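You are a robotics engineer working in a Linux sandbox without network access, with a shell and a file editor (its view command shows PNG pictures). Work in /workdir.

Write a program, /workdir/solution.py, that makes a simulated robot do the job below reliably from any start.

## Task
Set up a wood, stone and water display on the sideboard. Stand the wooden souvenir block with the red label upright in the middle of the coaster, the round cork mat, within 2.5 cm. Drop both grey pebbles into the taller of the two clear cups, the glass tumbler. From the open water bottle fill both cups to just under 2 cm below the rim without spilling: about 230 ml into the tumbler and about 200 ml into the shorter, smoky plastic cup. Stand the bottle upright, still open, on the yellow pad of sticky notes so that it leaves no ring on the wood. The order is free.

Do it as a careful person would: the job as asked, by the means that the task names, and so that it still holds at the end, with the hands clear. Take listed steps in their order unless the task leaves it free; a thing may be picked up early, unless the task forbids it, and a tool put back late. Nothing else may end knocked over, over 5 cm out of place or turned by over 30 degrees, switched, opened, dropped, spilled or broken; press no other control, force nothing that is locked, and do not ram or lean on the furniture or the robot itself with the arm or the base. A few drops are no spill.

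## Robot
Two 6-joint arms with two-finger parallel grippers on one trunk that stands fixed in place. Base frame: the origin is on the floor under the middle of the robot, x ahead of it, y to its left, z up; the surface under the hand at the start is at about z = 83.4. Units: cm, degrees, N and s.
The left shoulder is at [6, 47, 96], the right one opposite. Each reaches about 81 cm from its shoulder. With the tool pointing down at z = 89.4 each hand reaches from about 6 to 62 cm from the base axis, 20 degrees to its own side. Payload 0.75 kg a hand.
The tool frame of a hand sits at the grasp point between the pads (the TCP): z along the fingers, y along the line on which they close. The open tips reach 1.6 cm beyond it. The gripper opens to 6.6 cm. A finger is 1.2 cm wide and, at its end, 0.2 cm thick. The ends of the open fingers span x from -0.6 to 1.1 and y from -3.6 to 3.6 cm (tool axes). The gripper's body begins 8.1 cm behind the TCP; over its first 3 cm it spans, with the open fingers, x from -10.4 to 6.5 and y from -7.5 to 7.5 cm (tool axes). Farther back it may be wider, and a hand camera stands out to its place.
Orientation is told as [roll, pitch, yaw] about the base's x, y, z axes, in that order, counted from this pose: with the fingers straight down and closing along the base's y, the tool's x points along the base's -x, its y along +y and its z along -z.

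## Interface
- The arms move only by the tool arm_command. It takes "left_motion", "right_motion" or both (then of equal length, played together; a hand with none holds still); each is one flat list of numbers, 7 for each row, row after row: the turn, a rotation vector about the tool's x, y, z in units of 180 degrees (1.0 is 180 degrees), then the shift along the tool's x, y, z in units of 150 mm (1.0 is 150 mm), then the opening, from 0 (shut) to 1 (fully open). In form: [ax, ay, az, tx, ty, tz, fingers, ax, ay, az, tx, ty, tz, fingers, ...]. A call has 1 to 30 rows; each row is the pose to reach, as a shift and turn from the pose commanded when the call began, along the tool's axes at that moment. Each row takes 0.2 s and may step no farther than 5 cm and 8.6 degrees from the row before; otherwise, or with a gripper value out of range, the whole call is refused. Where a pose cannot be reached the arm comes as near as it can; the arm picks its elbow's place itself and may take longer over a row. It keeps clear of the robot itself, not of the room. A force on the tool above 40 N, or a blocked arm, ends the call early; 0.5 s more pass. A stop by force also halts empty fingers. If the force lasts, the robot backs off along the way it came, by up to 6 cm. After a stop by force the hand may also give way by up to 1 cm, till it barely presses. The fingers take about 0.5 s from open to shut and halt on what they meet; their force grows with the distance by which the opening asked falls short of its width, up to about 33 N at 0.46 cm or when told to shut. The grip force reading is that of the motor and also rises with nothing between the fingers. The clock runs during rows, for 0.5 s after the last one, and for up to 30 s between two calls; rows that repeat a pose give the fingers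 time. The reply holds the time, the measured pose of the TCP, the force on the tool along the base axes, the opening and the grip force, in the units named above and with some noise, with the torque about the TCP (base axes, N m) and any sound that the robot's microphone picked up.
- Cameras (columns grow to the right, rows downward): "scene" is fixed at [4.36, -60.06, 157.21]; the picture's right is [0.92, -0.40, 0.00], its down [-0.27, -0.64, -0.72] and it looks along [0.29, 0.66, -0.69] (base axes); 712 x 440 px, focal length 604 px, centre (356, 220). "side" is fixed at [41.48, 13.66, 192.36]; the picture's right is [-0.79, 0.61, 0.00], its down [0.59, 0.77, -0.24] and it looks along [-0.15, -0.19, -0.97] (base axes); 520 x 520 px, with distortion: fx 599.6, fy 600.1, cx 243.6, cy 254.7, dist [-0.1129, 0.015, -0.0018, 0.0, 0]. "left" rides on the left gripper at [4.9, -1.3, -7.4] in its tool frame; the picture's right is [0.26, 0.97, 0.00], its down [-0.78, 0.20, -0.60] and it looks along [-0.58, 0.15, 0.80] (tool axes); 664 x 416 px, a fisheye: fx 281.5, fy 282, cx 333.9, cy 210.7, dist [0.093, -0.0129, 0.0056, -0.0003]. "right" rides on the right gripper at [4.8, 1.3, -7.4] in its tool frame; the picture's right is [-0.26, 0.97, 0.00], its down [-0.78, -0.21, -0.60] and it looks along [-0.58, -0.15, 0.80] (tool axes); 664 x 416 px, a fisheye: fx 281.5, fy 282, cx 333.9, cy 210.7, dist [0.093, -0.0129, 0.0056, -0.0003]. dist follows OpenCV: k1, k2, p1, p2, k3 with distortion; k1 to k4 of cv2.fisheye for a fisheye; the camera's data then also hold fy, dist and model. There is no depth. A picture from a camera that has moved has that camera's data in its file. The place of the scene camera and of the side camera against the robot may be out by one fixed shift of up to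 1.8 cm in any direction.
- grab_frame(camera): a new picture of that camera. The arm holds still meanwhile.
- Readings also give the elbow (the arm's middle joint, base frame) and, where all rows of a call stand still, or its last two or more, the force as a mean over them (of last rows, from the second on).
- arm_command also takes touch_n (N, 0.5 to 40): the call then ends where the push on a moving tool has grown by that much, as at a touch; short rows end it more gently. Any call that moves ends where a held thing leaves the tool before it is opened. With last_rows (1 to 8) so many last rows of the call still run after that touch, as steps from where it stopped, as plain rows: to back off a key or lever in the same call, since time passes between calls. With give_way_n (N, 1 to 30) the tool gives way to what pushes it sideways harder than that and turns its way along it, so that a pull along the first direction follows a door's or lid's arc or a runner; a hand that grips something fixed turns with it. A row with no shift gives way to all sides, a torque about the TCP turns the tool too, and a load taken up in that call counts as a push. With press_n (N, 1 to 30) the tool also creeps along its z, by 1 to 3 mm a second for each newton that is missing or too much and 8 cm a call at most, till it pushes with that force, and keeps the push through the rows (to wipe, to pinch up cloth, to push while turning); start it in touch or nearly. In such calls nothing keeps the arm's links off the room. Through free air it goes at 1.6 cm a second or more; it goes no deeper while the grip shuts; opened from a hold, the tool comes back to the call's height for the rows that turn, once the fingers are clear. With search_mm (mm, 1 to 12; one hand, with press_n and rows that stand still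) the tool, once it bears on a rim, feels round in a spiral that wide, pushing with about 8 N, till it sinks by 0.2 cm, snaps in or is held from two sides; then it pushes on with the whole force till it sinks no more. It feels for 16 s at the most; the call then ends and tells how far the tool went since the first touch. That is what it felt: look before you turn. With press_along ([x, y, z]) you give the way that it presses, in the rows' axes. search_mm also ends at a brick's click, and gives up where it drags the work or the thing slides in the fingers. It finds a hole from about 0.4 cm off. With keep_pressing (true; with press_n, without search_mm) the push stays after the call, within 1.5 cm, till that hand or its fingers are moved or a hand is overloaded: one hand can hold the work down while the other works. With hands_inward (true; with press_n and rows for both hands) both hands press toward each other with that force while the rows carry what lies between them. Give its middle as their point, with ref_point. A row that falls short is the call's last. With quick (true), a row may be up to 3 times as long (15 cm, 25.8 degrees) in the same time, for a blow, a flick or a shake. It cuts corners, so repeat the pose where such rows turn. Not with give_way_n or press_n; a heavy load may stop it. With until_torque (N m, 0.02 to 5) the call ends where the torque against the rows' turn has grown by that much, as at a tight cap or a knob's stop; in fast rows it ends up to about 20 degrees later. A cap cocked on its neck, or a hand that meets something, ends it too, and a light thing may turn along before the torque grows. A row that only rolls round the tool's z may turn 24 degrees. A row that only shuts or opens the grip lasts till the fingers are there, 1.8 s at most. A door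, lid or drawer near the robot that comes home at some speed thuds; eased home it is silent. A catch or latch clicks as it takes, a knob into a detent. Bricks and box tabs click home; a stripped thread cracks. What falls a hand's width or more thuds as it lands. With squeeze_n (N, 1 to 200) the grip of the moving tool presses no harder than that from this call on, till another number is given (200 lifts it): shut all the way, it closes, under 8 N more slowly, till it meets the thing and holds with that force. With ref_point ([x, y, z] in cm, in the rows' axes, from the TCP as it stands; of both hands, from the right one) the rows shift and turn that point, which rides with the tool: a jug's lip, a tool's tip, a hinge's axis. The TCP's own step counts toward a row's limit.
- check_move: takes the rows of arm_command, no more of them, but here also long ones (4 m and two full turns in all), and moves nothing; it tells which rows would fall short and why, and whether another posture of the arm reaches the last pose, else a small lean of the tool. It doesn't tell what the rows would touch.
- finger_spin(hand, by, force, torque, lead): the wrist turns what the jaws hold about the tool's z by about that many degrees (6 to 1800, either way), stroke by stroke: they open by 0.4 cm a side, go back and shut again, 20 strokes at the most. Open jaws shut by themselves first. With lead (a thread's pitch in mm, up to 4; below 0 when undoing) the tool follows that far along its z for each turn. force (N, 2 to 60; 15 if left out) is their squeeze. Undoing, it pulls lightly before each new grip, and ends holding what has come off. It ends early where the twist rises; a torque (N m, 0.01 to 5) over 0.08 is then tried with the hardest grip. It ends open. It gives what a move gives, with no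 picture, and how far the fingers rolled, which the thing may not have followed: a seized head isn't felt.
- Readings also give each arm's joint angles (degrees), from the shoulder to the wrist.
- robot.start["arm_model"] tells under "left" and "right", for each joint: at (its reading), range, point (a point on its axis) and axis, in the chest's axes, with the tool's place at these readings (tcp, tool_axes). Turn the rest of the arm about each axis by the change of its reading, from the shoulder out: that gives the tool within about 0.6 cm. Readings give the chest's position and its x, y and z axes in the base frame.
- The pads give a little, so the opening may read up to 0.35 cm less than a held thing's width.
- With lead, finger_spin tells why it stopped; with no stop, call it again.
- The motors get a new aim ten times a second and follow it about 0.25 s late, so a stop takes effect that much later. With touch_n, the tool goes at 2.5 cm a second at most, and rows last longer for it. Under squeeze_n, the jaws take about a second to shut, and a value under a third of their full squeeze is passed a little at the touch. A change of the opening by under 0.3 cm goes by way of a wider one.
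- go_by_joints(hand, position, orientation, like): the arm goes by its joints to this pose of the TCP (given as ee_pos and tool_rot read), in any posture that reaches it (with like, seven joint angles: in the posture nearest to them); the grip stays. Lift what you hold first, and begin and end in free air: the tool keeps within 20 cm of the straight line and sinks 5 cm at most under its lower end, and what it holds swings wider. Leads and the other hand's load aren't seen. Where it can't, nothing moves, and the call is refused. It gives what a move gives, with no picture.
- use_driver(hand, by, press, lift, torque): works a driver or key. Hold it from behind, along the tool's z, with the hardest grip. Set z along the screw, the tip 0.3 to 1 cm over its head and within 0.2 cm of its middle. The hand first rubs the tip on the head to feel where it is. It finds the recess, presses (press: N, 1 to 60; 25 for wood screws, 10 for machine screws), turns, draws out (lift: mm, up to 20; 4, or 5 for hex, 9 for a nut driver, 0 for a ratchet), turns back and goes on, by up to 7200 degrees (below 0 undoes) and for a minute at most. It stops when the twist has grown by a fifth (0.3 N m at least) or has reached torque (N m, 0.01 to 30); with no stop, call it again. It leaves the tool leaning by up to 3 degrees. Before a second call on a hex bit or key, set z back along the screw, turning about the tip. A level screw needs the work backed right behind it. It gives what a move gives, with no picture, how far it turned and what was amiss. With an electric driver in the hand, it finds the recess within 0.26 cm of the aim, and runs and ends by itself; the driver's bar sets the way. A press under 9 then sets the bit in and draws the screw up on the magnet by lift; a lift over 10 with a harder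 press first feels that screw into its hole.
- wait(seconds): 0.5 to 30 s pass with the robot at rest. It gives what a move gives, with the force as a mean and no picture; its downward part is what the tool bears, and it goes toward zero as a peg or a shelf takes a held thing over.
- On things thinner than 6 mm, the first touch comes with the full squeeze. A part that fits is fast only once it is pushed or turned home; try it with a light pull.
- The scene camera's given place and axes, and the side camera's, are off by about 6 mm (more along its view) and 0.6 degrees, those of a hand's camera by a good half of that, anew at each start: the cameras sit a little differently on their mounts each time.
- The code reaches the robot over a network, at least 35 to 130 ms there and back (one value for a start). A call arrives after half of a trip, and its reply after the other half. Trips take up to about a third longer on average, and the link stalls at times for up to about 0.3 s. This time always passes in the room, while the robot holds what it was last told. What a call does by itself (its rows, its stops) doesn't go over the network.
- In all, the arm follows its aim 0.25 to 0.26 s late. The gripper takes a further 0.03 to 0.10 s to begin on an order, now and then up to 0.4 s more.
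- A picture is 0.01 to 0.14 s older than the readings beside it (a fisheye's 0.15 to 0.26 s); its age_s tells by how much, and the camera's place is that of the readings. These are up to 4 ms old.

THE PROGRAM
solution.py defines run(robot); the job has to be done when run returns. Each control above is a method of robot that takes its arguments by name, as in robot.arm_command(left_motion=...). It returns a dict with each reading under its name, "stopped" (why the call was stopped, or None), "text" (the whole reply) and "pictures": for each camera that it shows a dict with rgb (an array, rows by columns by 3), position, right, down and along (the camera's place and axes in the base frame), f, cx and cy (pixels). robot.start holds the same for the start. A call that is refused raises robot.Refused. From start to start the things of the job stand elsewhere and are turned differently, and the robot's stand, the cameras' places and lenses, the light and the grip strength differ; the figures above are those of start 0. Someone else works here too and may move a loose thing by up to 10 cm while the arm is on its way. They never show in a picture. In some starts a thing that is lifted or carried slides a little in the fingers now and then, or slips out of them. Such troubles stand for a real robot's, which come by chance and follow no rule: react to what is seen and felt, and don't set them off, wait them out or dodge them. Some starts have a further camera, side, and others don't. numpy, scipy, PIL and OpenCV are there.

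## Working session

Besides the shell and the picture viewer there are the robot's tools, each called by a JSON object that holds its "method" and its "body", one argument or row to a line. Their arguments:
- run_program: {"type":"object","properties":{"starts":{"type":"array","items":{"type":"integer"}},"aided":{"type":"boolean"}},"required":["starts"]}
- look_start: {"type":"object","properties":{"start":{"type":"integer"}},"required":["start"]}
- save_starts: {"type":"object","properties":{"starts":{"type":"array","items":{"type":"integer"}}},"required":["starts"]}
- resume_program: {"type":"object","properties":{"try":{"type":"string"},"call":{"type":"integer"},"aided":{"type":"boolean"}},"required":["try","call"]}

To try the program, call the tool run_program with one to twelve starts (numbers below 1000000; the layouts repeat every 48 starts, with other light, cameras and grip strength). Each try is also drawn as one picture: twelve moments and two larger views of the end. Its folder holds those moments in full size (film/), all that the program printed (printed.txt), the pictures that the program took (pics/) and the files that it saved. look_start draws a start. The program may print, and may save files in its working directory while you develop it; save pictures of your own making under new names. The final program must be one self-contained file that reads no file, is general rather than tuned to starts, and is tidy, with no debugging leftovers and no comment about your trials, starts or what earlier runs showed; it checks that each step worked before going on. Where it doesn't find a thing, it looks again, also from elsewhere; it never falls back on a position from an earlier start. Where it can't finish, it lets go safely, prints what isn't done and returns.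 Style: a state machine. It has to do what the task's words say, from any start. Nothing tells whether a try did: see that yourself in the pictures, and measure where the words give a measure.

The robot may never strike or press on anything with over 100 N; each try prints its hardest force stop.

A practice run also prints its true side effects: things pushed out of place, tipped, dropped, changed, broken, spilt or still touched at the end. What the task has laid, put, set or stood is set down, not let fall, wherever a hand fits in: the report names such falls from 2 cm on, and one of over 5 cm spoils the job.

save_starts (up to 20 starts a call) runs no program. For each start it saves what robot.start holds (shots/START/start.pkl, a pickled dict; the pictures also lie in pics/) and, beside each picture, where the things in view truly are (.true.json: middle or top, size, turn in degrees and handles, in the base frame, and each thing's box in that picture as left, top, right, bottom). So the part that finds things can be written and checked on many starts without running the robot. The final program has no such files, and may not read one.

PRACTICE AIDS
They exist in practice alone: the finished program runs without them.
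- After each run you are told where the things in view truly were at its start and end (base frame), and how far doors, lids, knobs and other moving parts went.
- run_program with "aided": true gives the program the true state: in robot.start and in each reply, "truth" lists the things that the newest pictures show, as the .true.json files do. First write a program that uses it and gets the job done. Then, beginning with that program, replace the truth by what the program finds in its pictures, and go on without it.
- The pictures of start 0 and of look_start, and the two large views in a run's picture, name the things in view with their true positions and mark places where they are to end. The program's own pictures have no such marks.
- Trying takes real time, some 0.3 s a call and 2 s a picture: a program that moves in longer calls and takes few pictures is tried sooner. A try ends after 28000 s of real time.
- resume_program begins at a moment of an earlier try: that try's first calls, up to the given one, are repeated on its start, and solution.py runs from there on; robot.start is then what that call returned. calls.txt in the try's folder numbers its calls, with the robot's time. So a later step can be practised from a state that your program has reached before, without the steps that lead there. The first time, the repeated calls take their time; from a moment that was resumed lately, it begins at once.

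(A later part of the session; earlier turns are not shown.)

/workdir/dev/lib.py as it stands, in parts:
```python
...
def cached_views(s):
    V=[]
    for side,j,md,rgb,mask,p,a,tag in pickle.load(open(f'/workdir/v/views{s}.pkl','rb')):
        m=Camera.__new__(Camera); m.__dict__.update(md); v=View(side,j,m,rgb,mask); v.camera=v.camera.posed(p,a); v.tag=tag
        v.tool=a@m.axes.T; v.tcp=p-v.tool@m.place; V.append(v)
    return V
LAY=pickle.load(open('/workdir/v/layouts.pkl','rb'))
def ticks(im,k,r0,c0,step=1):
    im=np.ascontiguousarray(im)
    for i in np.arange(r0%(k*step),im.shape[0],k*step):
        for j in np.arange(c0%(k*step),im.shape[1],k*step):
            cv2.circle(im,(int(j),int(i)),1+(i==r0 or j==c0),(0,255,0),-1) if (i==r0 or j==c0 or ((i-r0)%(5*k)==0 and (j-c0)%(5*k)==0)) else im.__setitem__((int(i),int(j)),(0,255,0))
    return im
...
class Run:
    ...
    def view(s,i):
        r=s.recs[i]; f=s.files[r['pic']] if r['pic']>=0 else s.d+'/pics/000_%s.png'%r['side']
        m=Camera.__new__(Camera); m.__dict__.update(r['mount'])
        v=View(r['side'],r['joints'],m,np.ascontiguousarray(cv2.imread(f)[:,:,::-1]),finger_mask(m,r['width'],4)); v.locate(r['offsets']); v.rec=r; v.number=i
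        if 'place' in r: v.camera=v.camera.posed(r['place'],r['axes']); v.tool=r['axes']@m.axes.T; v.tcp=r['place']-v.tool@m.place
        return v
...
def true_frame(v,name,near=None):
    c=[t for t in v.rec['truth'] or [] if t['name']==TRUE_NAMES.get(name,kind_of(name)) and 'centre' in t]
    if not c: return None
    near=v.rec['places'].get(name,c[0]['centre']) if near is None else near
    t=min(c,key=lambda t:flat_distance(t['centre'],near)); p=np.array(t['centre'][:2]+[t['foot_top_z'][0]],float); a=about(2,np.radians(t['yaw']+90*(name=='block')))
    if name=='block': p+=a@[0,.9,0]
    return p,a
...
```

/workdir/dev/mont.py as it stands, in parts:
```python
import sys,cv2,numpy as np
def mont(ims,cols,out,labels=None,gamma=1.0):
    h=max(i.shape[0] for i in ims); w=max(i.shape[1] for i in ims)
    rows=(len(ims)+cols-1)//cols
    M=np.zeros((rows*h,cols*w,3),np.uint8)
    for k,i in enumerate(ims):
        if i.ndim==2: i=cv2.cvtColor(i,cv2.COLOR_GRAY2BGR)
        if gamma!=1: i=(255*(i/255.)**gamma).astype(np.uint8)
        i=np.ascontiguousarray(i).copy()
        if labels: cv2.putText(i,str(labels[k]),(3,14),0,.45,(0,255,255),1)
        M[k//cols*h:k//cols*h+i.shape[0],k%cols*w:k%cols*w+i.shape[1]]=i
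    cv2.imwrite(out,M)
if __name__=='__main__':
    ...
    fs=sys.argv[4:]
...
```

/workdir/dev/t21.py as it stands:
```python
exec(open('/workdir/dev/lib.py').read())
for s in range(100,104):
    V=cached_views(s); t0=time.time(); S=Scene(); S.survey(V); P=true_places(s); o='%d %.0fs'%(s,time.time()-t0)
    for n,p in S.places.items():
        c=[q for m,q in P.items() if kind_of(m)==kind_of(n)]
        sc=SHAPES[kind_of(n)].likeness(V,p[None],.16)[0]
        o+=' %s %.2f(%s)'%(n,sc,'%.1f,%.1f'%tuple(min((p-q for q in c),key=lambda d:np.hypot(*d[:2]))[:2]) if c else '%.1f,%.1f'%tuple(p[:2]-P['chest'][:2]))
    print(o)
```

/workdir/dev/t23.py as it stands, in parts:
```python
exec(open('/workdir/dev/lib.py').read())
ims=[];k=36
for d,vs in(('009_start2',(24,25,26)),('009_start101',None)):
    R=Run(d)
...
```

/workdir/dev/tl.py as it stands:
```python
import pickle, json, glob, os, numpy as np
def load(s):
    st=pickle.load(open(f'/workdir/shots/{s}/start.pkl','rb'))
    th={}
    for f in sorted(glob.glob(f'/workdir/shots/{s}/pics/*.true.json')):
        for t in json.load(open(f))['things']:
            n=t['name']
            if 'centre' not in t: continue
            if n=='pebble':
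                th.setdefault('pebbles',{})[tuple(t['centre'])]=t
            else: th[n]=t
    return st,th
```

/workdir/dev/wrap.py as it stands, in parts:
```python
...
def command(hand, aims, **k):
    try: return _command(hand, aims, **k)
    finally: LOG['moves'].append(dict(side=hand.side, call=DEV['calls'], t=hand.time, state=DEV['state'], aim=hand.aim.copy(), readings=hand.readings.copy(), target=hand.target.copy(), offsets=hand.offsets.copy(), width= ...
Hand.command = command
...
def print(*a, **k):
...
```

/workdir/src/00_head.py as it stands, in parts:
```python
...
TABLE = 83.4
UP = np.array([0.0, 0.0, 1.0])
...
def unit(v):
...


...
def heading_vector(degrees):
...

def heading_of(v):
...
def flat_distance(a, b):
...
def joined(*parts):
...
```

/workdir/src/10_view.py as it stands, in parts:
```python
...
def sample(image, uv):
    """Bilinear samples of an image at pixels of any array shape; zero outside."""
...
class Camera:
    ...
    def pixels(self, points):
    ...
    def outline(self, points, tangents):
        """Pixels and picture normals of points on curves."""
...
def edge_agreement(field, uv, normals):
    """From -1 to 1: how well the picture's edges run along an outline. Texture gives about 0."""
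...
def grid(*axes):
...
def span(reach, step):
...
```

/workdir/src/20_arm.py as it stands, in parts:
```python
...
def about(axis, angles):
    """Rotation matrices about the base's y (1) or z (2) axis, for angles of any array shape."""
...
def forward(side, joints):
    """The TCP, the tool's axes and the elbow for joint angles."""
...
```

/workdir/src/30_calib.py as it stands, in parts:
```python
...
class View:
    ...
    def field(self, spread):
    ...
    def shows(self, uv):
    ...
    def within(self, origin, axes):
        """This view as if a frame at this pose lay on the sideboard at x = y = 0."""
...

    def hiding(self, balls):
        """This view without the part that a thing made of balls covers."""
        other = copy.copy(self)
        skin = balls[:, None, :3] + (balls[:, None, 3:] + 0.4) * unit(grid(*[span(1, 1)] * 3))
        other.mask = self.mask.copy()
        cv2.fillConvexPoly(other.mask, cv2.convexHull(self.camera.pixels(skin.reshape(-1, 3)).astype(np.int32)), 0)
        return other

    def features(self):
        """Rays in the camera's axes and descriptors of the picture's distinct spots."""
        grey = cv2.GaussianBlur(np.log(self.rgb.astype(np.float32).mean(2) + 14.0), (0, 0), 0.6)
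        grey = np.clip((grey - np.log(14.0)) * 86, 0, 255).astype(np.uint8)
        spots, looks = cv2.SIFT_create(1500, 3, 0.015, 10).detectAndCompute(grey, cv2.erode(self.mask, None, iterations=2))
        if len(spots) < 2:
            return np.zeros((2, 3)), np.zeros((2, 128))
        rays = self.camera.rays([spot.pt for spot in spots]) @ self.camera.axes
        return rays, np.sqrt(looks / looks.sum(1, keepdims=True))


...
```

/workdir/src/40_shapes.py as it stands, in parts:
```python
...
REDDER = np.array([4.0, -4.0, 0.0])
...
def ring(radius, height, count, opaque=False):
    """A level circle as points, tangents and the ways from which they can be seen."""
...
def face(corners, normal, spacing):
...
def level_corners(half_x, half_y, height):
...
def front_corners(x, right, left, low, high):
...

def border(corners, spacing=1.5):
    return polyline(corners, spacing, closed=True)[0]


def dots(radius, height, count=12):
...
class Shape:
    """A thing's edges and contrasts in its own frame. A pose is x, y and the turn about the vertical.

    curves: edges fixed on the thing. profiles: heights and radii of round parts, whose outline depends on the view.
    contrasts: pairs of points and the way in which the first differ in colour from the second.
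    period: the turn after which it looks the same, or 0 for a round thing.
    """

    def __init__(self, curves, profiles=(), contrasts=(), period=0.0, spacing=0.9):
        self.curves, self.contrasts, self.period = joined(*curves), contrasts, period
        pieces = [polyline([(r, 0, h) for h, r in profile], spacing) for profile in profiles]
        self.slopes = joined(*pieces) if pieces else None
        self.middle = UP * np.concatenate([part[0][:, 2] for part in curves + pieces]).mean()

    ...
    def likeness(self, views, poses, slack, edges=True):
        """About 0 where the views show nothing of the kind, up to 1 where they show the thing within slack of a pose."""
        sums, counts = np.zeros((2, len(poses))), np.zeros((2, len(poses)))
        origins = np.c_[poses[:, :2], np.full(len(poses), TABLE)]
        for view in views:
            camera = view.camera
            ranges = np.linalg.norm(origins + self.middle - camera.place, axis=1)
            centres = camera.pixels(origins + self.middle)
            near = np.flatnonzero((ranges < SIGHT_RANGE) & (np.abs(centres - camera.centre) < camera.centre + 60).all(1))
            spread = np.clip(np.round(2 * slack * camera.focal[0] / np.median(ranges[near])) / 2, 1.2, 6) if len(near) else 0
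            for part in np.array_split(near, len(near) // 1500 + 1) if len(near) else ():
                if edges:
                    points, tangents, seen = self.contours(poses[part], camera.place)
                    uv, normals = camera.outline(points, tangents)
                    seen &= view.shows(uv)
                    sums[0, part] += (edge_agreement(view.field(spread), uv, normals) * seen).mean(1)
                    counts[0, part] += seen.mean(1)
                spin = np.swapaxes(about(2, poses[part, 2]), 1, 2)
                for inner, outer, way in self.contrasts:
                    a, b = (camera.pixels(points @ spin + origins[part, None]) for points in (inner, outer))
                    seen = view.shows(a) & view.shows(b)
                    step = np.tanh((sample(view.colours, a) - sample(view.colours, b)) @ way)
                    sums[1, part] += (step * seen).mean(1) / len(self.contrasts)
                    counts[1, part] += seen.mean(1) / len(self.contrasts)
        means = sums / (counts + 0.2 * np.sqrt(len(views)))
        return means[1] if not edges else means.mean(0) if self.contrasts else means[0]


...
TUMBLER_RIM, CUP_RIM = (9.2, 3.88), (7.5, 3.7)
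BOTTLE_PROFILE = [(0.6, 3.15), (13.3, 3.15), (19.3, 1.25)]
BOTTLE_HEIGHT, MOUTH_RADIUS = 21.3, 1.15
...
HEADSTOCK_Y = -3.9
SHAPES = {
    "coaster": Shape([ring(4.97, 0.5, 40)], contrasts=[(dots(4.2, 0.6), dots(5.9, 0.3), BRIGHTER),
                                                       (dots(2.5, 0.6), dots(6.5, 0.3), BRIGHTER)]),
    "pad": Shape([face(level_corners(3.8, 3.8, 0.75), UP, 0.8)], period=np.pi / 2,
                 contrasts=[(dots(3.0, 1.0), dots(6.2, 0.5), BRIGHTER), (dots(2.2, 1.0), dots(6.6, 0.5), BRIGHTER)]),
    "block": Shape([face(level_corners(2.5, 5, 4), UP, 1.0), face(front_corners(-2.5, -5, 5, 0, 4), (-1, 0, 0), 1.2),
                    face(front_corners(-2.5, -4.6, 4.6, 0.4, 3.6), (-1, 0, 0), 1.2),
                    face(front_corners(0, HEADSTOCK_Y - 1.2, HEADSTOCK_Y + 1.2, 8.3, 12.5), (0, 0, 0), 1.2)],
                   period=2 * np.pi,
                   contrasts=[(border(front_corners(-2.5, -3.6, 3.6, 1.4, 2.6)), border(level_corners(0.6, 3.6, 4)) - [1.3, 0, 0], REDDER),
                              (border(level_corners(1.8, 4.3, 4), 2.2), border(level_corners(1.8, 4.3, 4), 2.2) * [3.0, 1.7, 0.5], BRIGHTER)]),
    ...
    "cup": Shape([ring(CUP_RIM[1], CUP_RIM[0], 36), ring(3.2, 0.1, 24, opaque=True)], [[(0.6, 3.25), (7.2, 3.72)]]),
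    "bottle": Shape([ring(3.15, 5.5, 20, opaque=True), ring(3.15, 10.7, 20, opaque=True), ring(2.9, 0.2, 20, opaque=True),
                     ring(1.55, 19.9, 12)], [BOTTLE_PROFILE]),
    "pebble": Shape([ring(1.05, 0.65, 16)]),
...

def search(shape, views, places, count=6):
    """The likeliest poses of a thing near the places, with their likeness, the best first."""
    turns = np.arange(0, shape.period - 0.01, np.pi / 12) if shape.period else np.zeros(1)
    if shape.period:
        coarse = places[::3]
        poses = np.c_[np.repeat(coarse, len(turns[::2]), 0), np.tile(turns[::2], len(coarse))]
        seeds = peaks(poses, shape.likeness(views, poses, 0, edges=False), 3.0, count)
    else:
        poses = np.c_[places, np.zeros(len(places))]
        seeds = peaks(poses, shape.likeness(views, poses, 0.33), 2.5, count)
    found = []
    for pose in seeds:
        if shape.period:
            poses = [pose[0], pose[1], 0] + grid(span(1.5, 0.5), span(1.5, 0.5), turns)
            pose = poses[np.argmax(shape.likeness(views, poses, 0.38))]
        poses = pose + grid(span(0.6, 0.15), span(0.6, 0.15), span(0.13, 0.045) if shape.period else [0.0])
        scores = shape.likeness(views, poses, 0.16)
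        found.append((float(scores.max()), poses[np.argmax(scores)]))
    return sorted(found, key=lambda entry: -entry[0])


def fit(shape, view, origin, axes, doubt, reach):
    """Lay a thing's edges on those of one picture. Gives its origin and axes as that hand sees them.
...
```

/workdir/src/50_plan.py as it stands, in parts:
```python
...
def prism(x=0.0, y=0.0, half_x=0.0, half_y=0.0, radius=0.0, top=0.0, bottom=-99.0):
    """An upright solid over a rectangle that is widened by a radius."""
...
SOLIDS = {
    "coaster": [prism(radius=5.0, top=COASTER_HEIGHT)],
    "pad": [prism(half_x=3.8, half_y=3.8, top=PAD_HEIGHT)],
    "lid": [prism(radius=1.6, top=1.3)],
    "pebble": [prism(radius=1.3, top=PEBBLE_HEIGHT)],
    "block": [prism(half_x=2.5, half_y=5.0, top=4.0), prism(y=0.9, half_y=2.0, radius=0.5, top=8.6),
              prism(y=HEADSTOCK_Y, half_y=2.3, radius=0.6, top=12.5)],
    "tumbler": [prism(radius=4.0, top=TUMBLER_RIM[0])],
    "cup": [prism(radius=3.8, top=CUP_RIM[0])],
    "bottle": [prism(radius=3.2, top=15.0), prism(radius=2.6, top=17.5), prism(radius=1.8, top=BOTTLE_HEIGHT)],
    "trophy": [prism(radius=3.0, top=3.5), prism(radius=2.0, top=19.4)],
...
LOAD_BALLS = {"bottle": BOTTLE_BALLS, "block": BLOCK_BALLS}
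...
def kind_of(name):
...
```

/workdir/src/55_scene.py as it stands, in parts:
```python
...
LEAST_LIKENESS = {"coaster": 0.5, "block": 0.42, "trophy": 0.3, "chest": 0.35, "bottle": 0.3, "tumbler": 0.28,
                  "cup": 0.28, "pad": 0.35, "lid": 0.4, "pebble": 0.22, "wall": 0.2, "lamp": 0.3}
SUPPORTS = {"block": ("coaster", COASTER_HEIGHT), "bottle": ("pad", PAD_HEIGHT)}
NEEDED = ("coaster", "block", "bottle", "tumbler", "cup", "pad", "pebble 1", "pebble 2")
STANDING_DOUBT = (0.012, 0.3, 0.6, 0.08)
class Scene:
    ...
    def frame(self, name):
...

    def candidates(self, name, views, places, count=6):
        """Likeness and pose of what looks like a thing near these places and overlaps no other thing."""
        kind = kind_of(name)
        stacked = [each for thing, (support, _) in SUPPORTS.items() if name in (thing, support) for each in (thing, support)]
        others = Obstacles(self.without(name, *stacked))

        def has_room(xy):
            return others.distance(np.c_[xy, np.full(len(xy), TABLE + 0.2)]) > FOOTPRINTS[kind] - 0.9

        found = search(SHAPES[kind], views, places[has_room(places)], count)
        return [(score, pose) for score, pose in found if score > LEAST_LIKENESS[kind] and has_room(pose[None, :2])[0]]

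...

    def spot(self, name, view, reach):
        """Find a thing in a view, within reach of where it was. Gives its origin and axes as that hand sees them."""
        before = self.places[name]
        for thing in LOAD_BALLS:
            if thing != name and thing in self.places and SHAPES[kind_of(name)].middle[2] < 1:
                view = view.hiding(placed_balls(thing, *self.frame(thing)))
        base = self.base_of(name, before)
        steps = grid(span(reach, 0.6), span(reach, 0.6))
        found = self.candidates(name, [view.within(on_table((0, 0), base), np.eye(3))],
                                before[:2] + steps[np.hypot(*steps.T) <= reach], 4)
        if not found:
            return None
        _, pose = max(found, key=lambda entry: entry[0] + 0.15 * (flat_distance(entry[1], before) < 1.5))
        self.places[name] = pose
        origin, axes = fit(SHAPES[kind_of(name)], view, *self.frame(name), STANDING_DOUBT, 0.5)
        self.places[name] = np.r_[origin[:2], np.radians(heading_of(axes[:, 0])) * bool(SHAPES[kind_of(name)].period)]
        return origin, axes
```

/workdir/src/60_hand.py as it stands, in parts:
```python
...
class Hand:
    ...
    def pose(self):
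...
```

View /workdir/v/a.png

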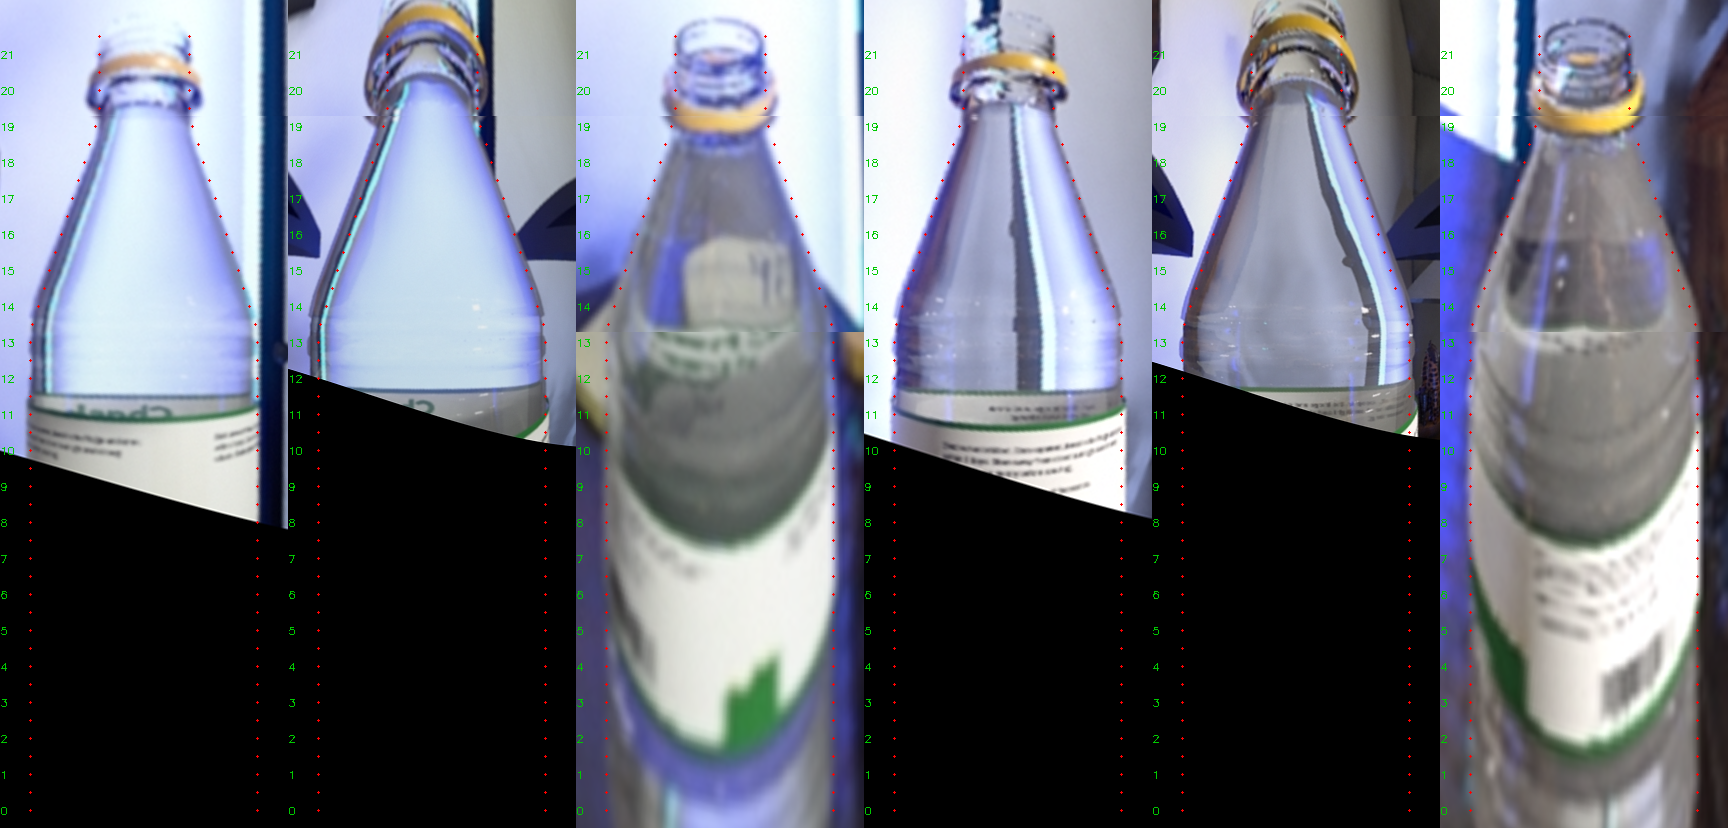

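```bash
cd /workdir && cat > /tmp/a.py <<'E'
exec(open('/workdir/dev/lib.py').read())
R=Run('009_start101')
for m in R.log['moves']:
    if 62<=m['call']<=90 and m['side']=='left':
        p,a,_=forward('left',m['readings']+m['offsets']); g=forward('left',m['target'])[0]; print(m['call'],m['t'],p,g,forward('left',m['aim']+m['offsets'])[0],a[:,2],m['width'],m['force'])
for i in range(20,60):
    r=R.recs[i]; t=[t for t in r['truth'] if 'souv' in t['name']]
    if t and i<30 or t and i%5==0: print(i,r['t'],t[0]['centre'],t[0]['tilt'],t[0]['yaw'],t[0]['foot_top_z'], r['loads']['left'][1] and r['loads']['left'][1][0])
for s in range(100,104):
    V=cached_views(s); p=search(SHAPES['bottle'],V,LAY[s%48]['bottle']+grid(span(1.2,.6),span(1.2,.6)),1)[0][1]
    H=np.arange(4,13,.1); sc=[Shape([ring(3.15,h,30,True)]).likeness(V,p[None],.05)[0] for h in H]; i=np.argmax(sc[:45]); j=45+np.argmax(sc[45:]); print(s,H[i],sc[i],H[j],sc[j])
E
python /tmp/a.py
```

```text
63 90.1 [41.56  9.95 98.67] [41.35  9.89 98.41] [41.35  9.89 98.41] [ 0. -0. -1.] 6.59 [ 8.2 -8.   6.7]
64 91.0 [41.4   9.98 98.14] [41.35  9.89 98.41] [41.18  9.85 98.21] [-0.  0. -1.] 6.59 [ 11.2 -10.1   7.1]
65 91.8 [41.4   9.98 98.14] [41.35  9.89 98.41] [41.13  9.78 98.42] [-0.  0. -1.] 6.59 [-0.3  1.7 -1.9]
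66 92.6 [41.2   9.93 98.14] [41.35  9.89 98.41] [41.08  9.71 98.64] [-0.01  0.01 -1.  ] 6.59 [-10.9  11.3  -7.7]
67 93.4 [41.21  9.84 98.14] [41.35  9.89 98.41] [41.2   9.68 98.85] [-0.  0. -1.] 6.59 [ 5.7 -4.9  1.1]
68 94.2 [41.23  9.87 98.23] [41.35  9.89 98.41] [41.2   9.68 98.85] [-0.  0. -1.] 6.59 [-2.2  2.2 -1.7]
70 96.1 [41.3   9.93 94.16] [41.49 10.34 93.9 ] [41.36 10.1  94.34] [ 0.01 -0.   -1.  ] 6.59 [ 2.3 -3.5  0.3]
71 96.9 [41.49 10.38 93.8 ] [41.49 10.34 93.9 ] [41.52 10.42 94.14] [ 0.  0. -1.] 6.59 [ 9.6 -9.6  3.8]
72 98.3 [41.49 10.32 93.85] [41.49 10.34 93.9 ] [41.52 10.42 94.14] [ 0. -0. -1.] 1.46 [-1.4  1.1  0.1]
73 99.9 [41.34 10.48 96.3 ] [41.49 10.34 97.4 ] [41.51 10.43 97.64] [-0.01  0.01 -1.  ] 0.95 [-7.6  7.9 -4.3]
74 101.0 [41.47 10.42 96.72] [41.49 10.34 97.4 ] [41.61 10.34 98.52] [-0.01  0.01 -1.  ] 0.95 [-3.   1.3 -8.9]
75 101.8 [41.55 10.34 97.07] [41.49 10.34 97.4 ] [41.6  10.29 99.07] [-0.01  0.   -1.  ] 0.95 [ 2.  -2.2 -7.6]
76 105.0 [36.95 24.19 97.73] [36.78 24.59 97.23] [37.   24.5  98.57] [ 0.02 -0.01 -1.  ] 0.95 [ 15.1 -11.2   1.2]
77 105.8 [36.86 24.55 97.45] [36.78 24.59 97.23] [36.86 24.81 98.17] [ 0.02 -0.   -1.  ] 0.95 [10.8 -8.8 -2.3]
78 106.6 [36.87 24.62 97.52] [36.78 24.59 97.23] [36.86 24.81 98.17] [ 0.02 -0.   -1.  ] 0.95 [ 8.9 -8.7 -1.7]
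80 107.6 [36.83 24.65 97.47] [36.78 24.59 97.23] [36.86 24.81 98.17] [ 0.02 -0.   -1.  ] 0.95 [ 9.7 -8.9 -3.4]
86 119.5 [36.84 24.81 97.55] [36.91 24.78 97.23] [37.   25.   98.17] [ 0.02 -0.   -1.  ] 0.95 [ 7.8 -6.4  0.1]
87 120.3 [36.88 24.87 97.55] [36.91 24.78 97.23] [37.   25.   98.17] [ 0.02 -0.   -1.  ] 0.95 [ 5.1 -5.  -1.9]
89 121.3 [36.87 24.87 97.62] [36.91 24.78 97.23] [37.   25.   98.17] [ 0.02 -0.   -1.  ] 0.95 [ 5.1 -4.7 -2.5]
20 88.4 [41.3, 13.1, 89.7] 0 -90.0 [83.4, 95.9] None
21 94.2 [41.3, 13.1, 89.7] 0 -90.0 [83.4, 95.9] None
22 106.6 [36.9, 26.5, 90.8] 4 -88.0 [84.1, 97.5] [-3.94  0.02 10.74]
23 107.6 [36.9, 26.6, 90.8] 4 -88.0 [84.1, 97.5] [-3.94  0.02 10.74]
24 113.4 [36.8, 26.6, 90.8] 4 -88.0 [84.1, 97.5] [-3.94  0.02 10.74]
25 120.3 [36.9, 26.8, 90.9] 4 -88.0 [84.2, 97.6] [-3.94  0.02 10.74]
26 121.3 [36.9, 26.8, 90.9] 4 -88.0 [84.2, 97.6] [-3.94  0.02 10.74]
27 127.2 [36.9, 26.9, 90.9] 4 -88.0 [84.2, 97.6] [-3.94  0.02 10.74]
28 133.7 [36.9, 26.9, 91.0] 4 -88.0 [84.3, 97.7] [-3.94  0.02 10.74]
29 137.1 [36.9, 26.9, 91.0] 4 -88.0 [84.3, 97.7] [-3.94  0.02 10.74]
30 152.9 [37.0, 26.9, 91.1] 4 -88.0 [84.3, 97.8] [-3.94  0.02 10.74]
35 196.9 [37.0, 26.9, 91.2] 5 -88.0 [84.4, 98.0] [-3.94  0.02 10.74]
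40 231.8 [37.0, 26.9, 91.2] 5 -88.0 [84.5, 98.0] [-3.94  0.02 10.74]
45 260.3 [37.0, 26.9, 91.3] 5 -88.0 [84.5, 98.0] [-3.94  0.02 10.74]
50 289.7 [37.0, 26.9, 91.3] 5 -88.0 [84.5, 98.0] [-3.94  0.02 10.74]
55 317.2 [37.0, 26.9, 91.3] 5 -88.0 [84.5, 98.1] [-3.94  0.02 10.74]
100 6.89999999999999 0.5657446201170344 11.699999999999973 0.5867101796806687
101 6.499999999999991 0.6918336569702032 11.299999999999974 0.6994050076596124
102 7.199999999999989 0.6315131796636566 11.299999999999974 0.6204919411289979
103 7.599999999999987 0.5540420280116899 10.699999999999976 0.6217116150278476
```

```bash
cd /workdir && cat > dev/t24.py <<'E'
exec(open('/workdir/dev/lib.py').read())
ims=[];k=34
R=Run('009_start101'); R2=Run('009_start2')
def rect(v,o,a,plane):
    cam=v.within(o,a).camera; Y=np.arange(7,-8,-1/k)[None]; H=np.arange(14,-1,-1/k)[:,None]
    P=np.stack([0*Y+0*H,Y+0*H,TABLE+H+0*Y],-1) if plane=='x' else np.stack([Y+0*H,0*Y+0*H+HEADSTOCK_Y,TABLE+H+0*Y],-1) if plane=='y' else np.stack([H-6.5+0*Y,Y+0*H,TABLE+12.3+0*H+0*Y],-1)
    im=cv2.remap(v.rgb[:,:,::-1].copy(),cam.pixels(P).astype(np.float32),None,cv2.INTER_CUBIC); print(cam.place-TABLE*UP)
    return ticks(im,k,14*k if plane!='z' else int(7.5*k),7*k)
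for r,i,pl in((R,16,'x'),(R,19,'x'),(R,18,'z'),(R,21,'z'),(R2,12,'y'),(R2,13,'y')):
    v=r.view(i); ims.append(rect(v,*true_frame(v,'block'),pl))
mont(ims,3,'v/a.png',None,.6)
E
rm -f v/a.png; python dev/t24.py
```

```text
[-18.24  -2.54  27.84]
[-14.44 -10.72  27.91]
[ 1.53 -5.62 22.81]
[ 1.37 -8.98 21.99]
[ -1.62 -15.57  21.34]
[-1.38 -9.51 18.42]
```

View /workdir/v/a.png

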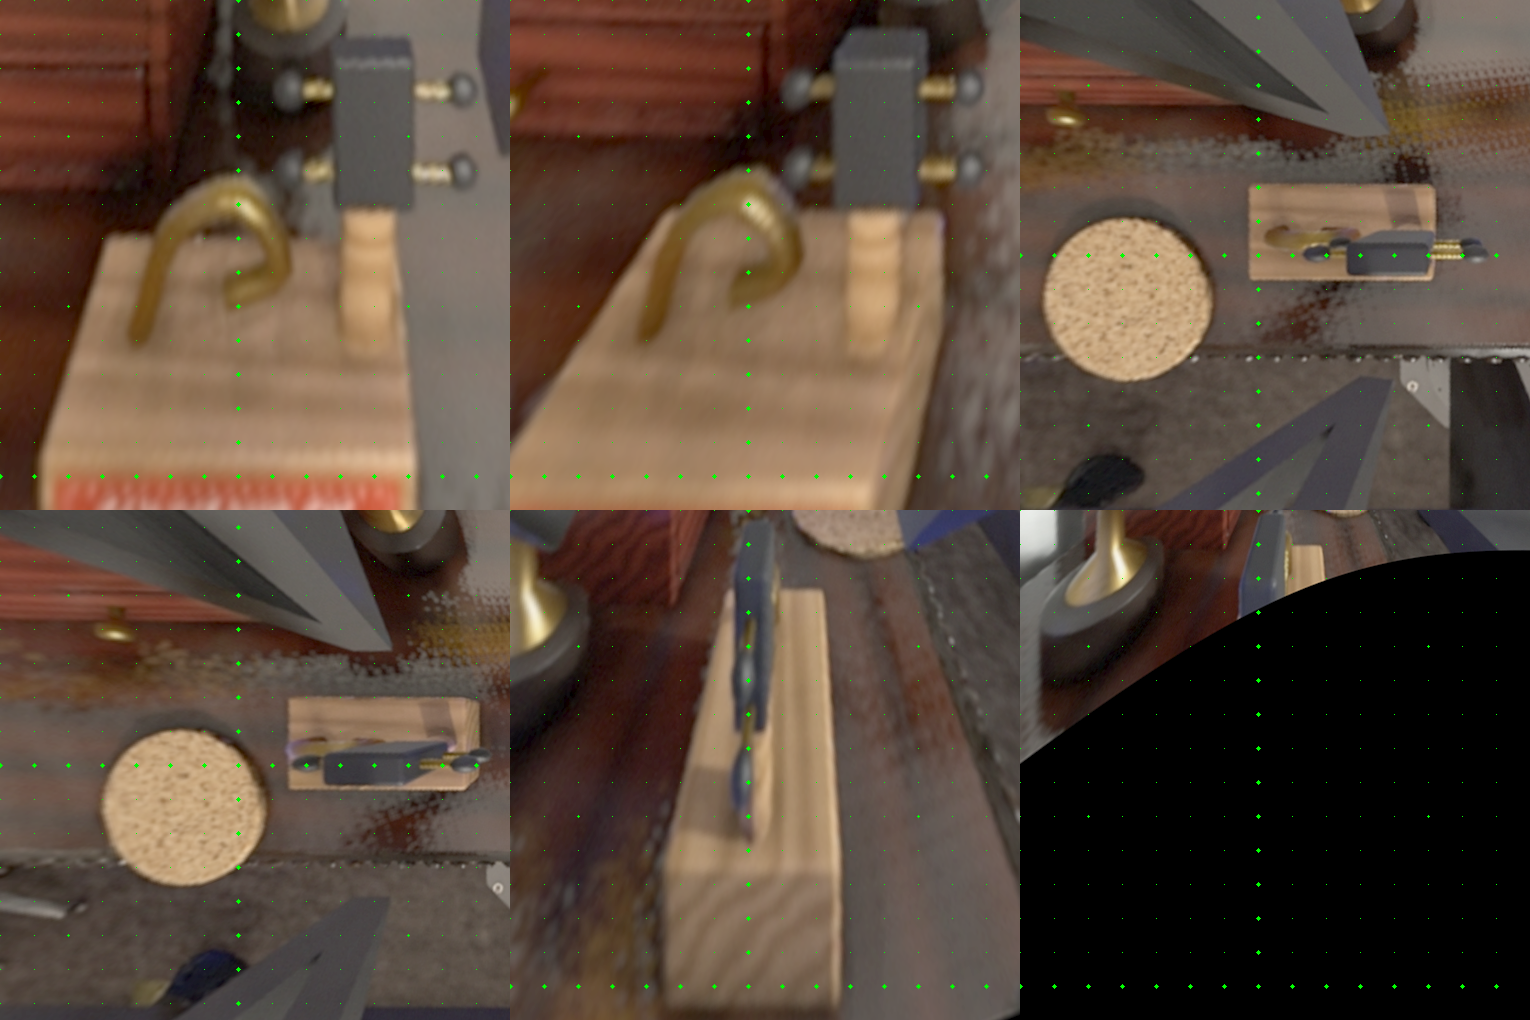

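```bash
cd /workdir && python - <<'E'
def sub(f,a,b):
    s=open(f).read(); assert s.count(a)==1,(f,a,s.count(a)); open(f,'w').write(s.replace(a,b))
f='src/40_shapes.py'
sub(f,'''def border(corners''','''def box(y, half_x, half_y, low, high, spacing):
    """The top and the sides of a box."""
    bottom, top = (np.array(level_corners(half_x, half_y, height)) + [0, y, 0] for height in (low, high))
    return [face(top, UP, spacing)] + [face([bottom[k - 1], bottom[k], top[k], top[k - 1]],
                                            np.cross(top[k] - top[k - 1], UP), spacing) for k in range(4)]


def border(corners''')
sub(f,'''    contrasts: pairs of points and the way in which the first differ in colour from the second.
''','''    contrasts: pairs of points, the way in which the first differ in colour from the second, and whence that shows.
''')
sub(f,'''        self.curves, self.contrasts, self.period = joined(*curves), contrasts, period
''','''        self.curves, self.period = joined(*curves), period
        self.contrasts = [(*contrast, UP)[:4] for contrast in contrasts]
''')
sub(f,'''                    uv, normals = camera.outline(points, tangents)
                    seen &= view.shows(uv)
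                    sums[0, part] += (edge_agreement(view.field(spread), uv, normals) * seen).mean(1)
                    counts[0, part] += seen.mean(1)
                spin = np.swapaxes(about(2, poses[part, 2]), 1, 2)
                for inner, outer, way in self.contrasts:
                    a, b = (camera.pixels(points @ spin + origins[part, None]) for points in (inner, outer))
                    seen = view.shows(a) & view.shows(b)
                    step = np.tanh((sample(view.colours, a) - sample(view.colours, b)) @ way)
                    sums[1, part] += (step * seen).mean(1) / len(self.contrasts)
                    counts[1, part] += seen.mean(1) / len(self.contrasts)
''','''                    uv, normals = camera.outline(points, tangents)
                    shares = (seen & view.shows(uv)) / np.maximum(seen.sum(1, keepdims=True), 1)
                    sums[0, part] += (edge_agreement(view.field(spread), uv, normals) * shares).sum(1)
                    counts[0, part] += shares.sum(1)
                spin = np.swapaxes(about(2, poses[part, 2]), 1, 2)
                facing = [(unit(camera.place - origins[part]) * (whence @ spin)).sum(1) > 0.2 for *_, whence in self.contrasts]
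                for (inner, outer, way, _), faces in zip(self.contrasts, facing):
                    a, b = (camera.pixels(points @ spin + origins[part, None]) for points in (inner, outer))
                    shares = (view.shows(a) & view.shows(b)) * (faces / np.maximum(sum(facing), 1) / len(inner))[:, None]
                    sums[1, part] += (np.tanh((sample(view.colours, a) - sample(view.colours, b)) @ way) * shares).sum(1)
                    counts[1, part] += shares.sum(1)
''')
sub(f,'''BOTTLE_PROFILE = [(0.6, 3.15), (13.3, 3.15), (19.3, 1.25)]''','''BOTTLE_PROFILE = [(0.6, 3.15), (13.2, 3.15), (14.3, 2.95), (18.9, 1.28)]''')
s=open(f).read()
a=s.index('    "block": Shape('); b=s.index('                   period=2 * np.pi')
s=s[:a]+'''    "block": Shape([*box(0, 2.5, 5, 0, 4, 1.1), face(front_corners(-2.5, -4.6, 4.6, 0.4, 3.6), (-1, 0, 0), 1.2),
                    *box(HEADSTOCK_Y, 0.5, 1.15, 8.4, 12.5, 1.4)],
'''+s[b:]
s=s.replace('''- [1.3, 0, 0], REDDER),''','''- [1.3, 0, 0], REDDER, np.array([-1.0, 0, 0])),''')
s=s.replace('''[ring(3.15, 5.5, 20, opaque=True), ring(3.15, 10.7, 20, opaque=True), ring(2.9, 0.2, 20, opaque=True),
                     ring(1.55, 19.9, 12)]''','''[ring(3.15, 6.6, 24, opaque=True), ring(3.15, 11.3, 24, opaque=True), ring(2.9, 0.2, 20, opaque=True),
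                     ring(1.55, 19.85, 16, opaque=True), ring(1.55, 20.2, 16, opaque=True)]''')
s=s.replace('''def search(shape, views, places, count=6):
    """The likeliest poses of a thing near the places, with their likeness, the best first."""
    turns = np.arange(0, shape.period - 0.01, np.pi / 12) if shape.period else np.zeros(1)
''','''def search(shape, views, places, count=6, yaw=None):
    """The likeliest poses of a thing near the places, and near a yaw if one is given, with their likeness."""
    turns = np.arange(0, shape.period - 0.01, np.pi / 12) if yaw is None else yaw + span(np.pi / 4, np.pi / 12)
''')
open(f,'w').write(s)

f='src/30_calib.py'
s=open(f).read(); a=s.index('    def hiding('); b=s.index('    def features(')
s=s[:a]+'''    def hiding(self, name, origin, axes):
        """This view without the part that a thing at a pose covers."""
        other = copy.copy(self)
        other.mask = self.mask.copy()
        for x, y, half_x, half_y, radius, bottom, top in SOLIDS[name]:
            corners = np.array(level_corners(half_x, half_y, 0))[:, None] + dots(radius + 0.3, 0) + [x, y, 0]
            skin = corners.reshape(-1, 1, 3) + np.linspace(max(bottom, 0), top, 6)[:, None] * UP
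            cv2.fillConvexPoly(other.mask, cv2.convexHull(self.camera.pixels(origin + skin.reshape(-1, 3) @ axes.T).astype(np.int32)), 0)
        return other

'''+s[b:]
open(f,'w').write(s)
f='src/50_plan.py'
sub(f,'''prism(y=0.9, half_y=2.0, radius=0.5, top=8.6),
              prism(y=HEADSTOCK_Y, half_y=2.3, radius=0.6, top=12.5)],''','''prism(y=0.9, half_y=2.0, radius=0.5, bottom=4.0, top=8.6),
              prism(y=HEADSTOCK_Y, half_y=2.3, radius=0.6, bottom=4.0, top=12.5)],''')
sub(f,'''prism(radius=2.6, top=17.5), prism(radius=1.8, top=BOTTLE_HEIGHT)],''','''prism(radius=2.6, bottom=10.0, top=17.5),
               prism(radius=1.8, bottom=10.0, top=BOTTLE_HEIGHT)],''')

f='src/55_scene.py'
s=open(f).read()
s=s.replace('def candidates(self, name, views, places, count=6):','def candidates(self, name, views, places, count=6, yaw=None):').replace('places[has_room(places)], count)','places[has_room(places)], count, yaw)')
s=s.replace('''        return [(score, pose) for score, pose in found if score > LEAST_LIKENESS[kind] and has_room(pose[None, :2])[0]]''','''        return [(score, pose) for score, pose in found if score > LEAST_LIKENESS[kind] and has_room(pose[None, :2])[0]]''')
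a=s.index('    def spot(')
s=s[:a]+'''    def around(self, name, reach):
        steps = grid(span(reach, 0.6), span(reach, 0.6))
        return self.places[name][:2] + steps[np.hypot(*steps.T) <= reach]

    def refind(self, name, views, reach):
        """Look for a thing in several views within reach of where it was. Tells whether it was found."""
        found = self.candidates(name, views, self.around(name, reach))
        if found:
            self.places[name] = found[0][1]
        return bool(found)

    def spot(self, name, view, reach):
        """A thing's origin and axes as a hand sees them, if the view shows it within reach of where it should be."""
        shape, (origin, axes) = SHAPES[kind_of(name)], self.frame(name)
        guesses = [np.zeros(3)] + [pose for _, pose in search(shape, [view.within(origin, axes)], grid(*[span(reach, 0.5)] * 2), 2, 0.0)]
        fitted = [fit(shape, view, origin + axes @ [x, y, 0], axes @ about(2, yaw), STANDING_DOUBT, 0.4) for x, y, yaw in guesses]
        scores = [shape.likeness([view.within(*frame)], np.zeros((1, 3)), 0.1)[0] for frame in fitted]
        best = int(np.argmax(scores + np.r_[0.05, 0, 0]))
        if scores[best] < LEAST_CLOSE_LIKENESS[kind_of(name)]:
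            return None
        origin, axes = fitted[best]
        self.places[name] = np.r_[origin[:2], np.radians(heading_of(axes[:, 0])) if shape.period else 0.0]
        return origin, axes
'''
s=s.replace('SUPPORTS = {','''LEAST_CLOSE_LIKENESS = {"coaster": 0.4, "block": 0.42, "bottle": 0.3, "tumbler": 0.33, "cup": 0.33, "pad": 0.35, "pebble": 0.4}
SUPPORTS = {''',1)
open(f,'w').write(s)
E
cat > dev/t25.py <<'E'
# close-up likeness at truth vs at displaced places
exec(open('/workdir/dev/lib.py').read())
rng=np.random.default_rng(0)
def score(shape,view,origin,axes,reach=1.5):
    guesses=[np.zeros(3)]+[p for _,p in search(shape,[view.within(origin,axes)],grid(*[span(reach,.5)]*2),2,0.)]
    F=[fit(shape,view,origin+axes@[x,y,0],axes@about(2,yaw),STANDING_DOUBT,.4) for x,y,yaw in guesses]
    S=[shape.likeness([view.within(*f)],np.zeros((1,3)),.1)[0] for f in F]; b=int(np.argmax(S+np.r_[.05,0,0])); return S[b],F[b]
for d in sys.argv[1].split(','):
    R=Run(d); n={}
    for e in R.events:
        if e['kind']!='spot' or (sys.argv[2:] and kind_of(e['name']) not in sys.argv[2:]): continue
        k=kind_of(e['name']); n[k]=n.get(k,0)+1
        if n[k]>8: continue
        v=R.view(e['view']); T=true_frame(v,e['name'])
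        if T is None: print(d,e['view'],k,'no truth'); continue
        for s,(l,g,q) in v.rec['loads'].items():
            if l in LOAD_BALLS and l!=k: p,a,_=forward(s,q); v=v.hiding(l,p+a@g[0],a@g[1])
        o,a=T; a=a if SHAPES[k].period else np.eye(3); t0=time.time(); s,f=score(SHAPES[k],v,o+[.2,-.2,0],a); t=time.time()-t0
        fs=[score(SHAPES[k],v,o+r*heading_vector(rng.uniform(0,360)),a) for r in(4,5,6,8)]
        print(d,e['view'],'%-8s %.2f'%(k,s),f[0]-o,'%.1fs'%t,'false',' '.join('%.2f%s'%(x,'*'*(flat_distance(g[0],o)<.8)) for x,g in fs))
E
python dev/t25.py 009_start2,009_start101; python dev/t21.py
```

```text
009_start2 12 block    0.63 [-0.18  0.72  0.08] 0.2s false 0.63* 0.44 0.13 0.16
009_start2 13 block    0.41 [0.29 0.5  0.26] 0.2s false 0.19 0.21 0.06 0.00
009_start2 14 block    0.66 [-0.16  0.7  -0.17] 0.2s false 0.66* 0.31 0.31 0.24
009_start2 15 block    0.61 [-0.14  0.78 -0.07] 0.2s false 0.49 0.25 0.39 0.41
009_start2 16 pebble   0.78 [-0.23  0.18  0.14] 0.1s false 0.25 0.23 0.15 0.10
009_start2 17 pebble   0.76 [-0.24  0.14  0.2 ] 0.1s false 0.06 0.16 0.15 0.15
009_start2 18 tumbler  0.66 [-0.36  0.38 -0.22] 0.1s false 0.29 0.13 0.09 0.19
009_start2 20 pebble   0.70 [-0.51  0.25 -0.12] 0.1s false 0.29 0.29 0.29 0.35
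009_start2 21 pebble   0.64 [-0.51  0.3  -0.16] 0.1s false 0.17 0.21 0.28 0.25
009_start2 22 tumbler  0.60 [-0.16  0.32 -0.19] 0.1s false 0.20 0.26 0.21 0.11
009_start2 24 bottle   0.60 [-0.39  0.09 -0.05] 0.1s false 0.35 0.20 0.15 0.17
009_start2 25 bottle   0.52 [ 0.07 -0.1  -0.08] 0.1s false 0.00 0.34 0.00 0.26
009_start2 26 bottle   0.66 [-0.2   0.12  0.06] 0.1s false 0.30 0.34 0.17 0.11
009_start2 27 bottle   0.59 [-0.37  0.1  -0.05] 0.1s false 0.48* 0.01 0.19 0.14
009_start2 28 bottle   0.54 [ 0.03 -0.18 -0.06] 0.1s false 0.23 0.17 0.17 0.15
009_start2 29 bottle   0.66 [-0.19  0.06  0.05] 0.1s false 0.38 0.12 0.12 0.32
009_start2 30 bottle   0.59 [-0.32  0.1  -0.06] 0.1s false 0.24 0.22 0.15 0.18
009_start2 31 bottle   0.54 [ 0.05 -0.08 -0.09] 0.1s false 0.22 0.21 0.15 0.22
009_start101 12 block    0.53 [-0.11  0.09  0.14] 0.2s false 0.54* 0.22 0.29 0.17
009_start101 13 block    0.68 [-0.16 -0.42 -0.04] 0.2s false 0.68* 0.38 0.28 0.30
009_start101 14 block    0.54 [-0.1   0.06  0.17] 0.2s false 0.29 0.40 0.38 0.31
009_start101 15 block    0.70 [-0.24 -0.42 -0.05] 0.2s false 0.70* 0.52 0.44 0.32
009_start101 16 block    0.66 [ 0.14 -0.05 -0.14] 0.2s false 0.66* 0.42 0.27 0.14
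009_start101 17 block    0.64 [ 0.06 -0.07  0.04] 0.2s false 0.44* 0.63* 0.22 0.18
009_start101 18 block    0.46 [-0.01  0.21 -0.16] 0.2s false 0.30 0.33 0.25 0.25
009_start101 19 block    0.64 [0.1  0.03 0.04] 0.2s false 0.29 0.30 0.28 0.15
009_start101 23 coaster  0.14 [ 0.14 -0.09  0.08] 0.1s false 0.08 0.07 -0.02 0.15
009_start101 24 coaster  0.67 [ 0.23 -0.36  0.34] 0.1s false 0.30 0.26 0.21 0.11
009_start101 26 coaster  0.25 [-0.31 -1.53  0.02] 0.1s false 0.16 0.32 0.15 0.24
009_start101 27 coaster  0.66 [ 0.23 -0.42  0.35] 0.1s false 0.37 0.28 0.09 0.14
009_start101 28 pebble   0.75 [-0.01  0.06  0.08] 0.1s false 0.12 0.19 0.05 0.20
009_start101 29 pebble   0.74 [-0.02  0.04  0.15] 0.1s false 0.10 0.16 0.24 0.20
009_start101 30 tumbler  0.55 [-0.02  0.16 -0.11] 0.1s false 0.19 0.13 0.23 0.24
009_start101 32 pebble   0.53 [-0.22 -0.09  0.06] 0.1s false 0.16 0.20 0.19 0.23
009_start101 33 pebble   0.48 [-0.22 -0.15  0.17] 0.1s false 0.20 0.22 0.04 0.22
009_start101 34 tumbler  0.58 [ 0.01  0.1  -0.02] 0.1s false 0.14 0.10 0.17 0.12
009_start101 36 bottle   0.60 [-0.52 -0.06 -0.07] 0.1s false 0.60* 0.22 0.13 0.16
009_start101 37 bottle   0.55 [-0.45 -0.16 -0.09] 0.1s false 0.27 0.35 0.14 0.00
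009_start101 38 bottle   0.71 [-0.55  0.01  0.23] 0.1s false 0.14 0.16 0.23 0.18
009_start101 39 bottle   0.59 [-0.52 -0.03 -0.08] 0.1s false 0.30 0.10 0.24 0.10
009_start101 40 bottle   0.56 [-0.42 -0.17 -0.09] 0.1s false 0.27 0.11 0.19 0.13
009_start101 41 bottle   0.72 [-0.58 -0.02  0.2 ] 0.1s false 0.32 0.31 0.22 0.22
009_start101 42 bottle   0.58 [-0.52 -0.04 -0.06] 0.1s false 0.36 0.13 0.24 0.09
009_start101 43 bottle   0.53 [-0.42 -0.17 -0.2 ] 0.1s false 0.11 0.00 0.36 0.14
100 10s wall 0.62(1.0,-25.0) coaster 0.88(0.1,-0.4) block 0.67(0.3,0.0) trophy 0.56(0.0,-0.2) chest 0.65(0.4,-0.1) bottle 0.59(0.3,-0.3) tumbler 0.54(0.2,-0.2) cup 0.50(0.6,-0.3) pad 0.53(0.8,-0.2) lid 0.58(0.6,-0.6) pebble 1 0.60(0.1,-0.4) pebble 2 0.45(0.2,-0.3) lamp 0.41(0.3,-64.9)
101 13s wall 0.52(-1.2,-25.0) coaster 0.87(-0.1,-0.3) block 0.68(-0.1,-0.1) trophy 0.57(-0.6,-0.5) chest 0.58(-0.3,-0.9) bottle 0.76(-0.4,0.0) tumbler 0.51(-0.2,-0.0) cup 0.57(0.0,0.2) pad 0.81(-0.0,-0.2) lid 0.60(0.1,-0.2) pebble 1 0.50(-0.3,-0.2) pebble 2 0.35(-0.4,-0.3) lamp 0.56(-2.0,-77.4)
102 11s wall 0.66(0.0,-25.0) coaster 0.81(-0.4,-0.0) block 0.65(-0.4,0.2) trophy 0.56(-0.4,-0.2) chest 0.61(-0.2,-0.3) bottle 0.66(-0.5,-0.3) tumbler 0.47(-0.4,-0.1) cup 0.60(-0.1,0.0) pad 0.82(-0.2,-0.1) lid 0.76(-0.3,-0.2) pebble 1 0.64(-0.3,-0.2) pebble 2 0.50(-0.5,-0.2) lamp 0.47(-0.7,-78.6)
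103 11s wall 0.55(-1.0,-25.0) coaster 0.85(-0.6,-0.1) block 0.72(-0.5,0.3) trophy 0.59(-0.8,0.1) chest 0.67(-0.4,-0.1) bottle 0.70(-0.2,-0.0) tumbler 0.56(-0.2,0.0) cup 0.64(-0.2,0.1) pad 0.74(-0.2,0.1) lid 0.64(-0.2,-0.2) pebble 1 0.71(-0.4,-0.1) pebble 2 0.50(-0.6,-0.1) lamp 0.63(-1.2,-66.9)
```

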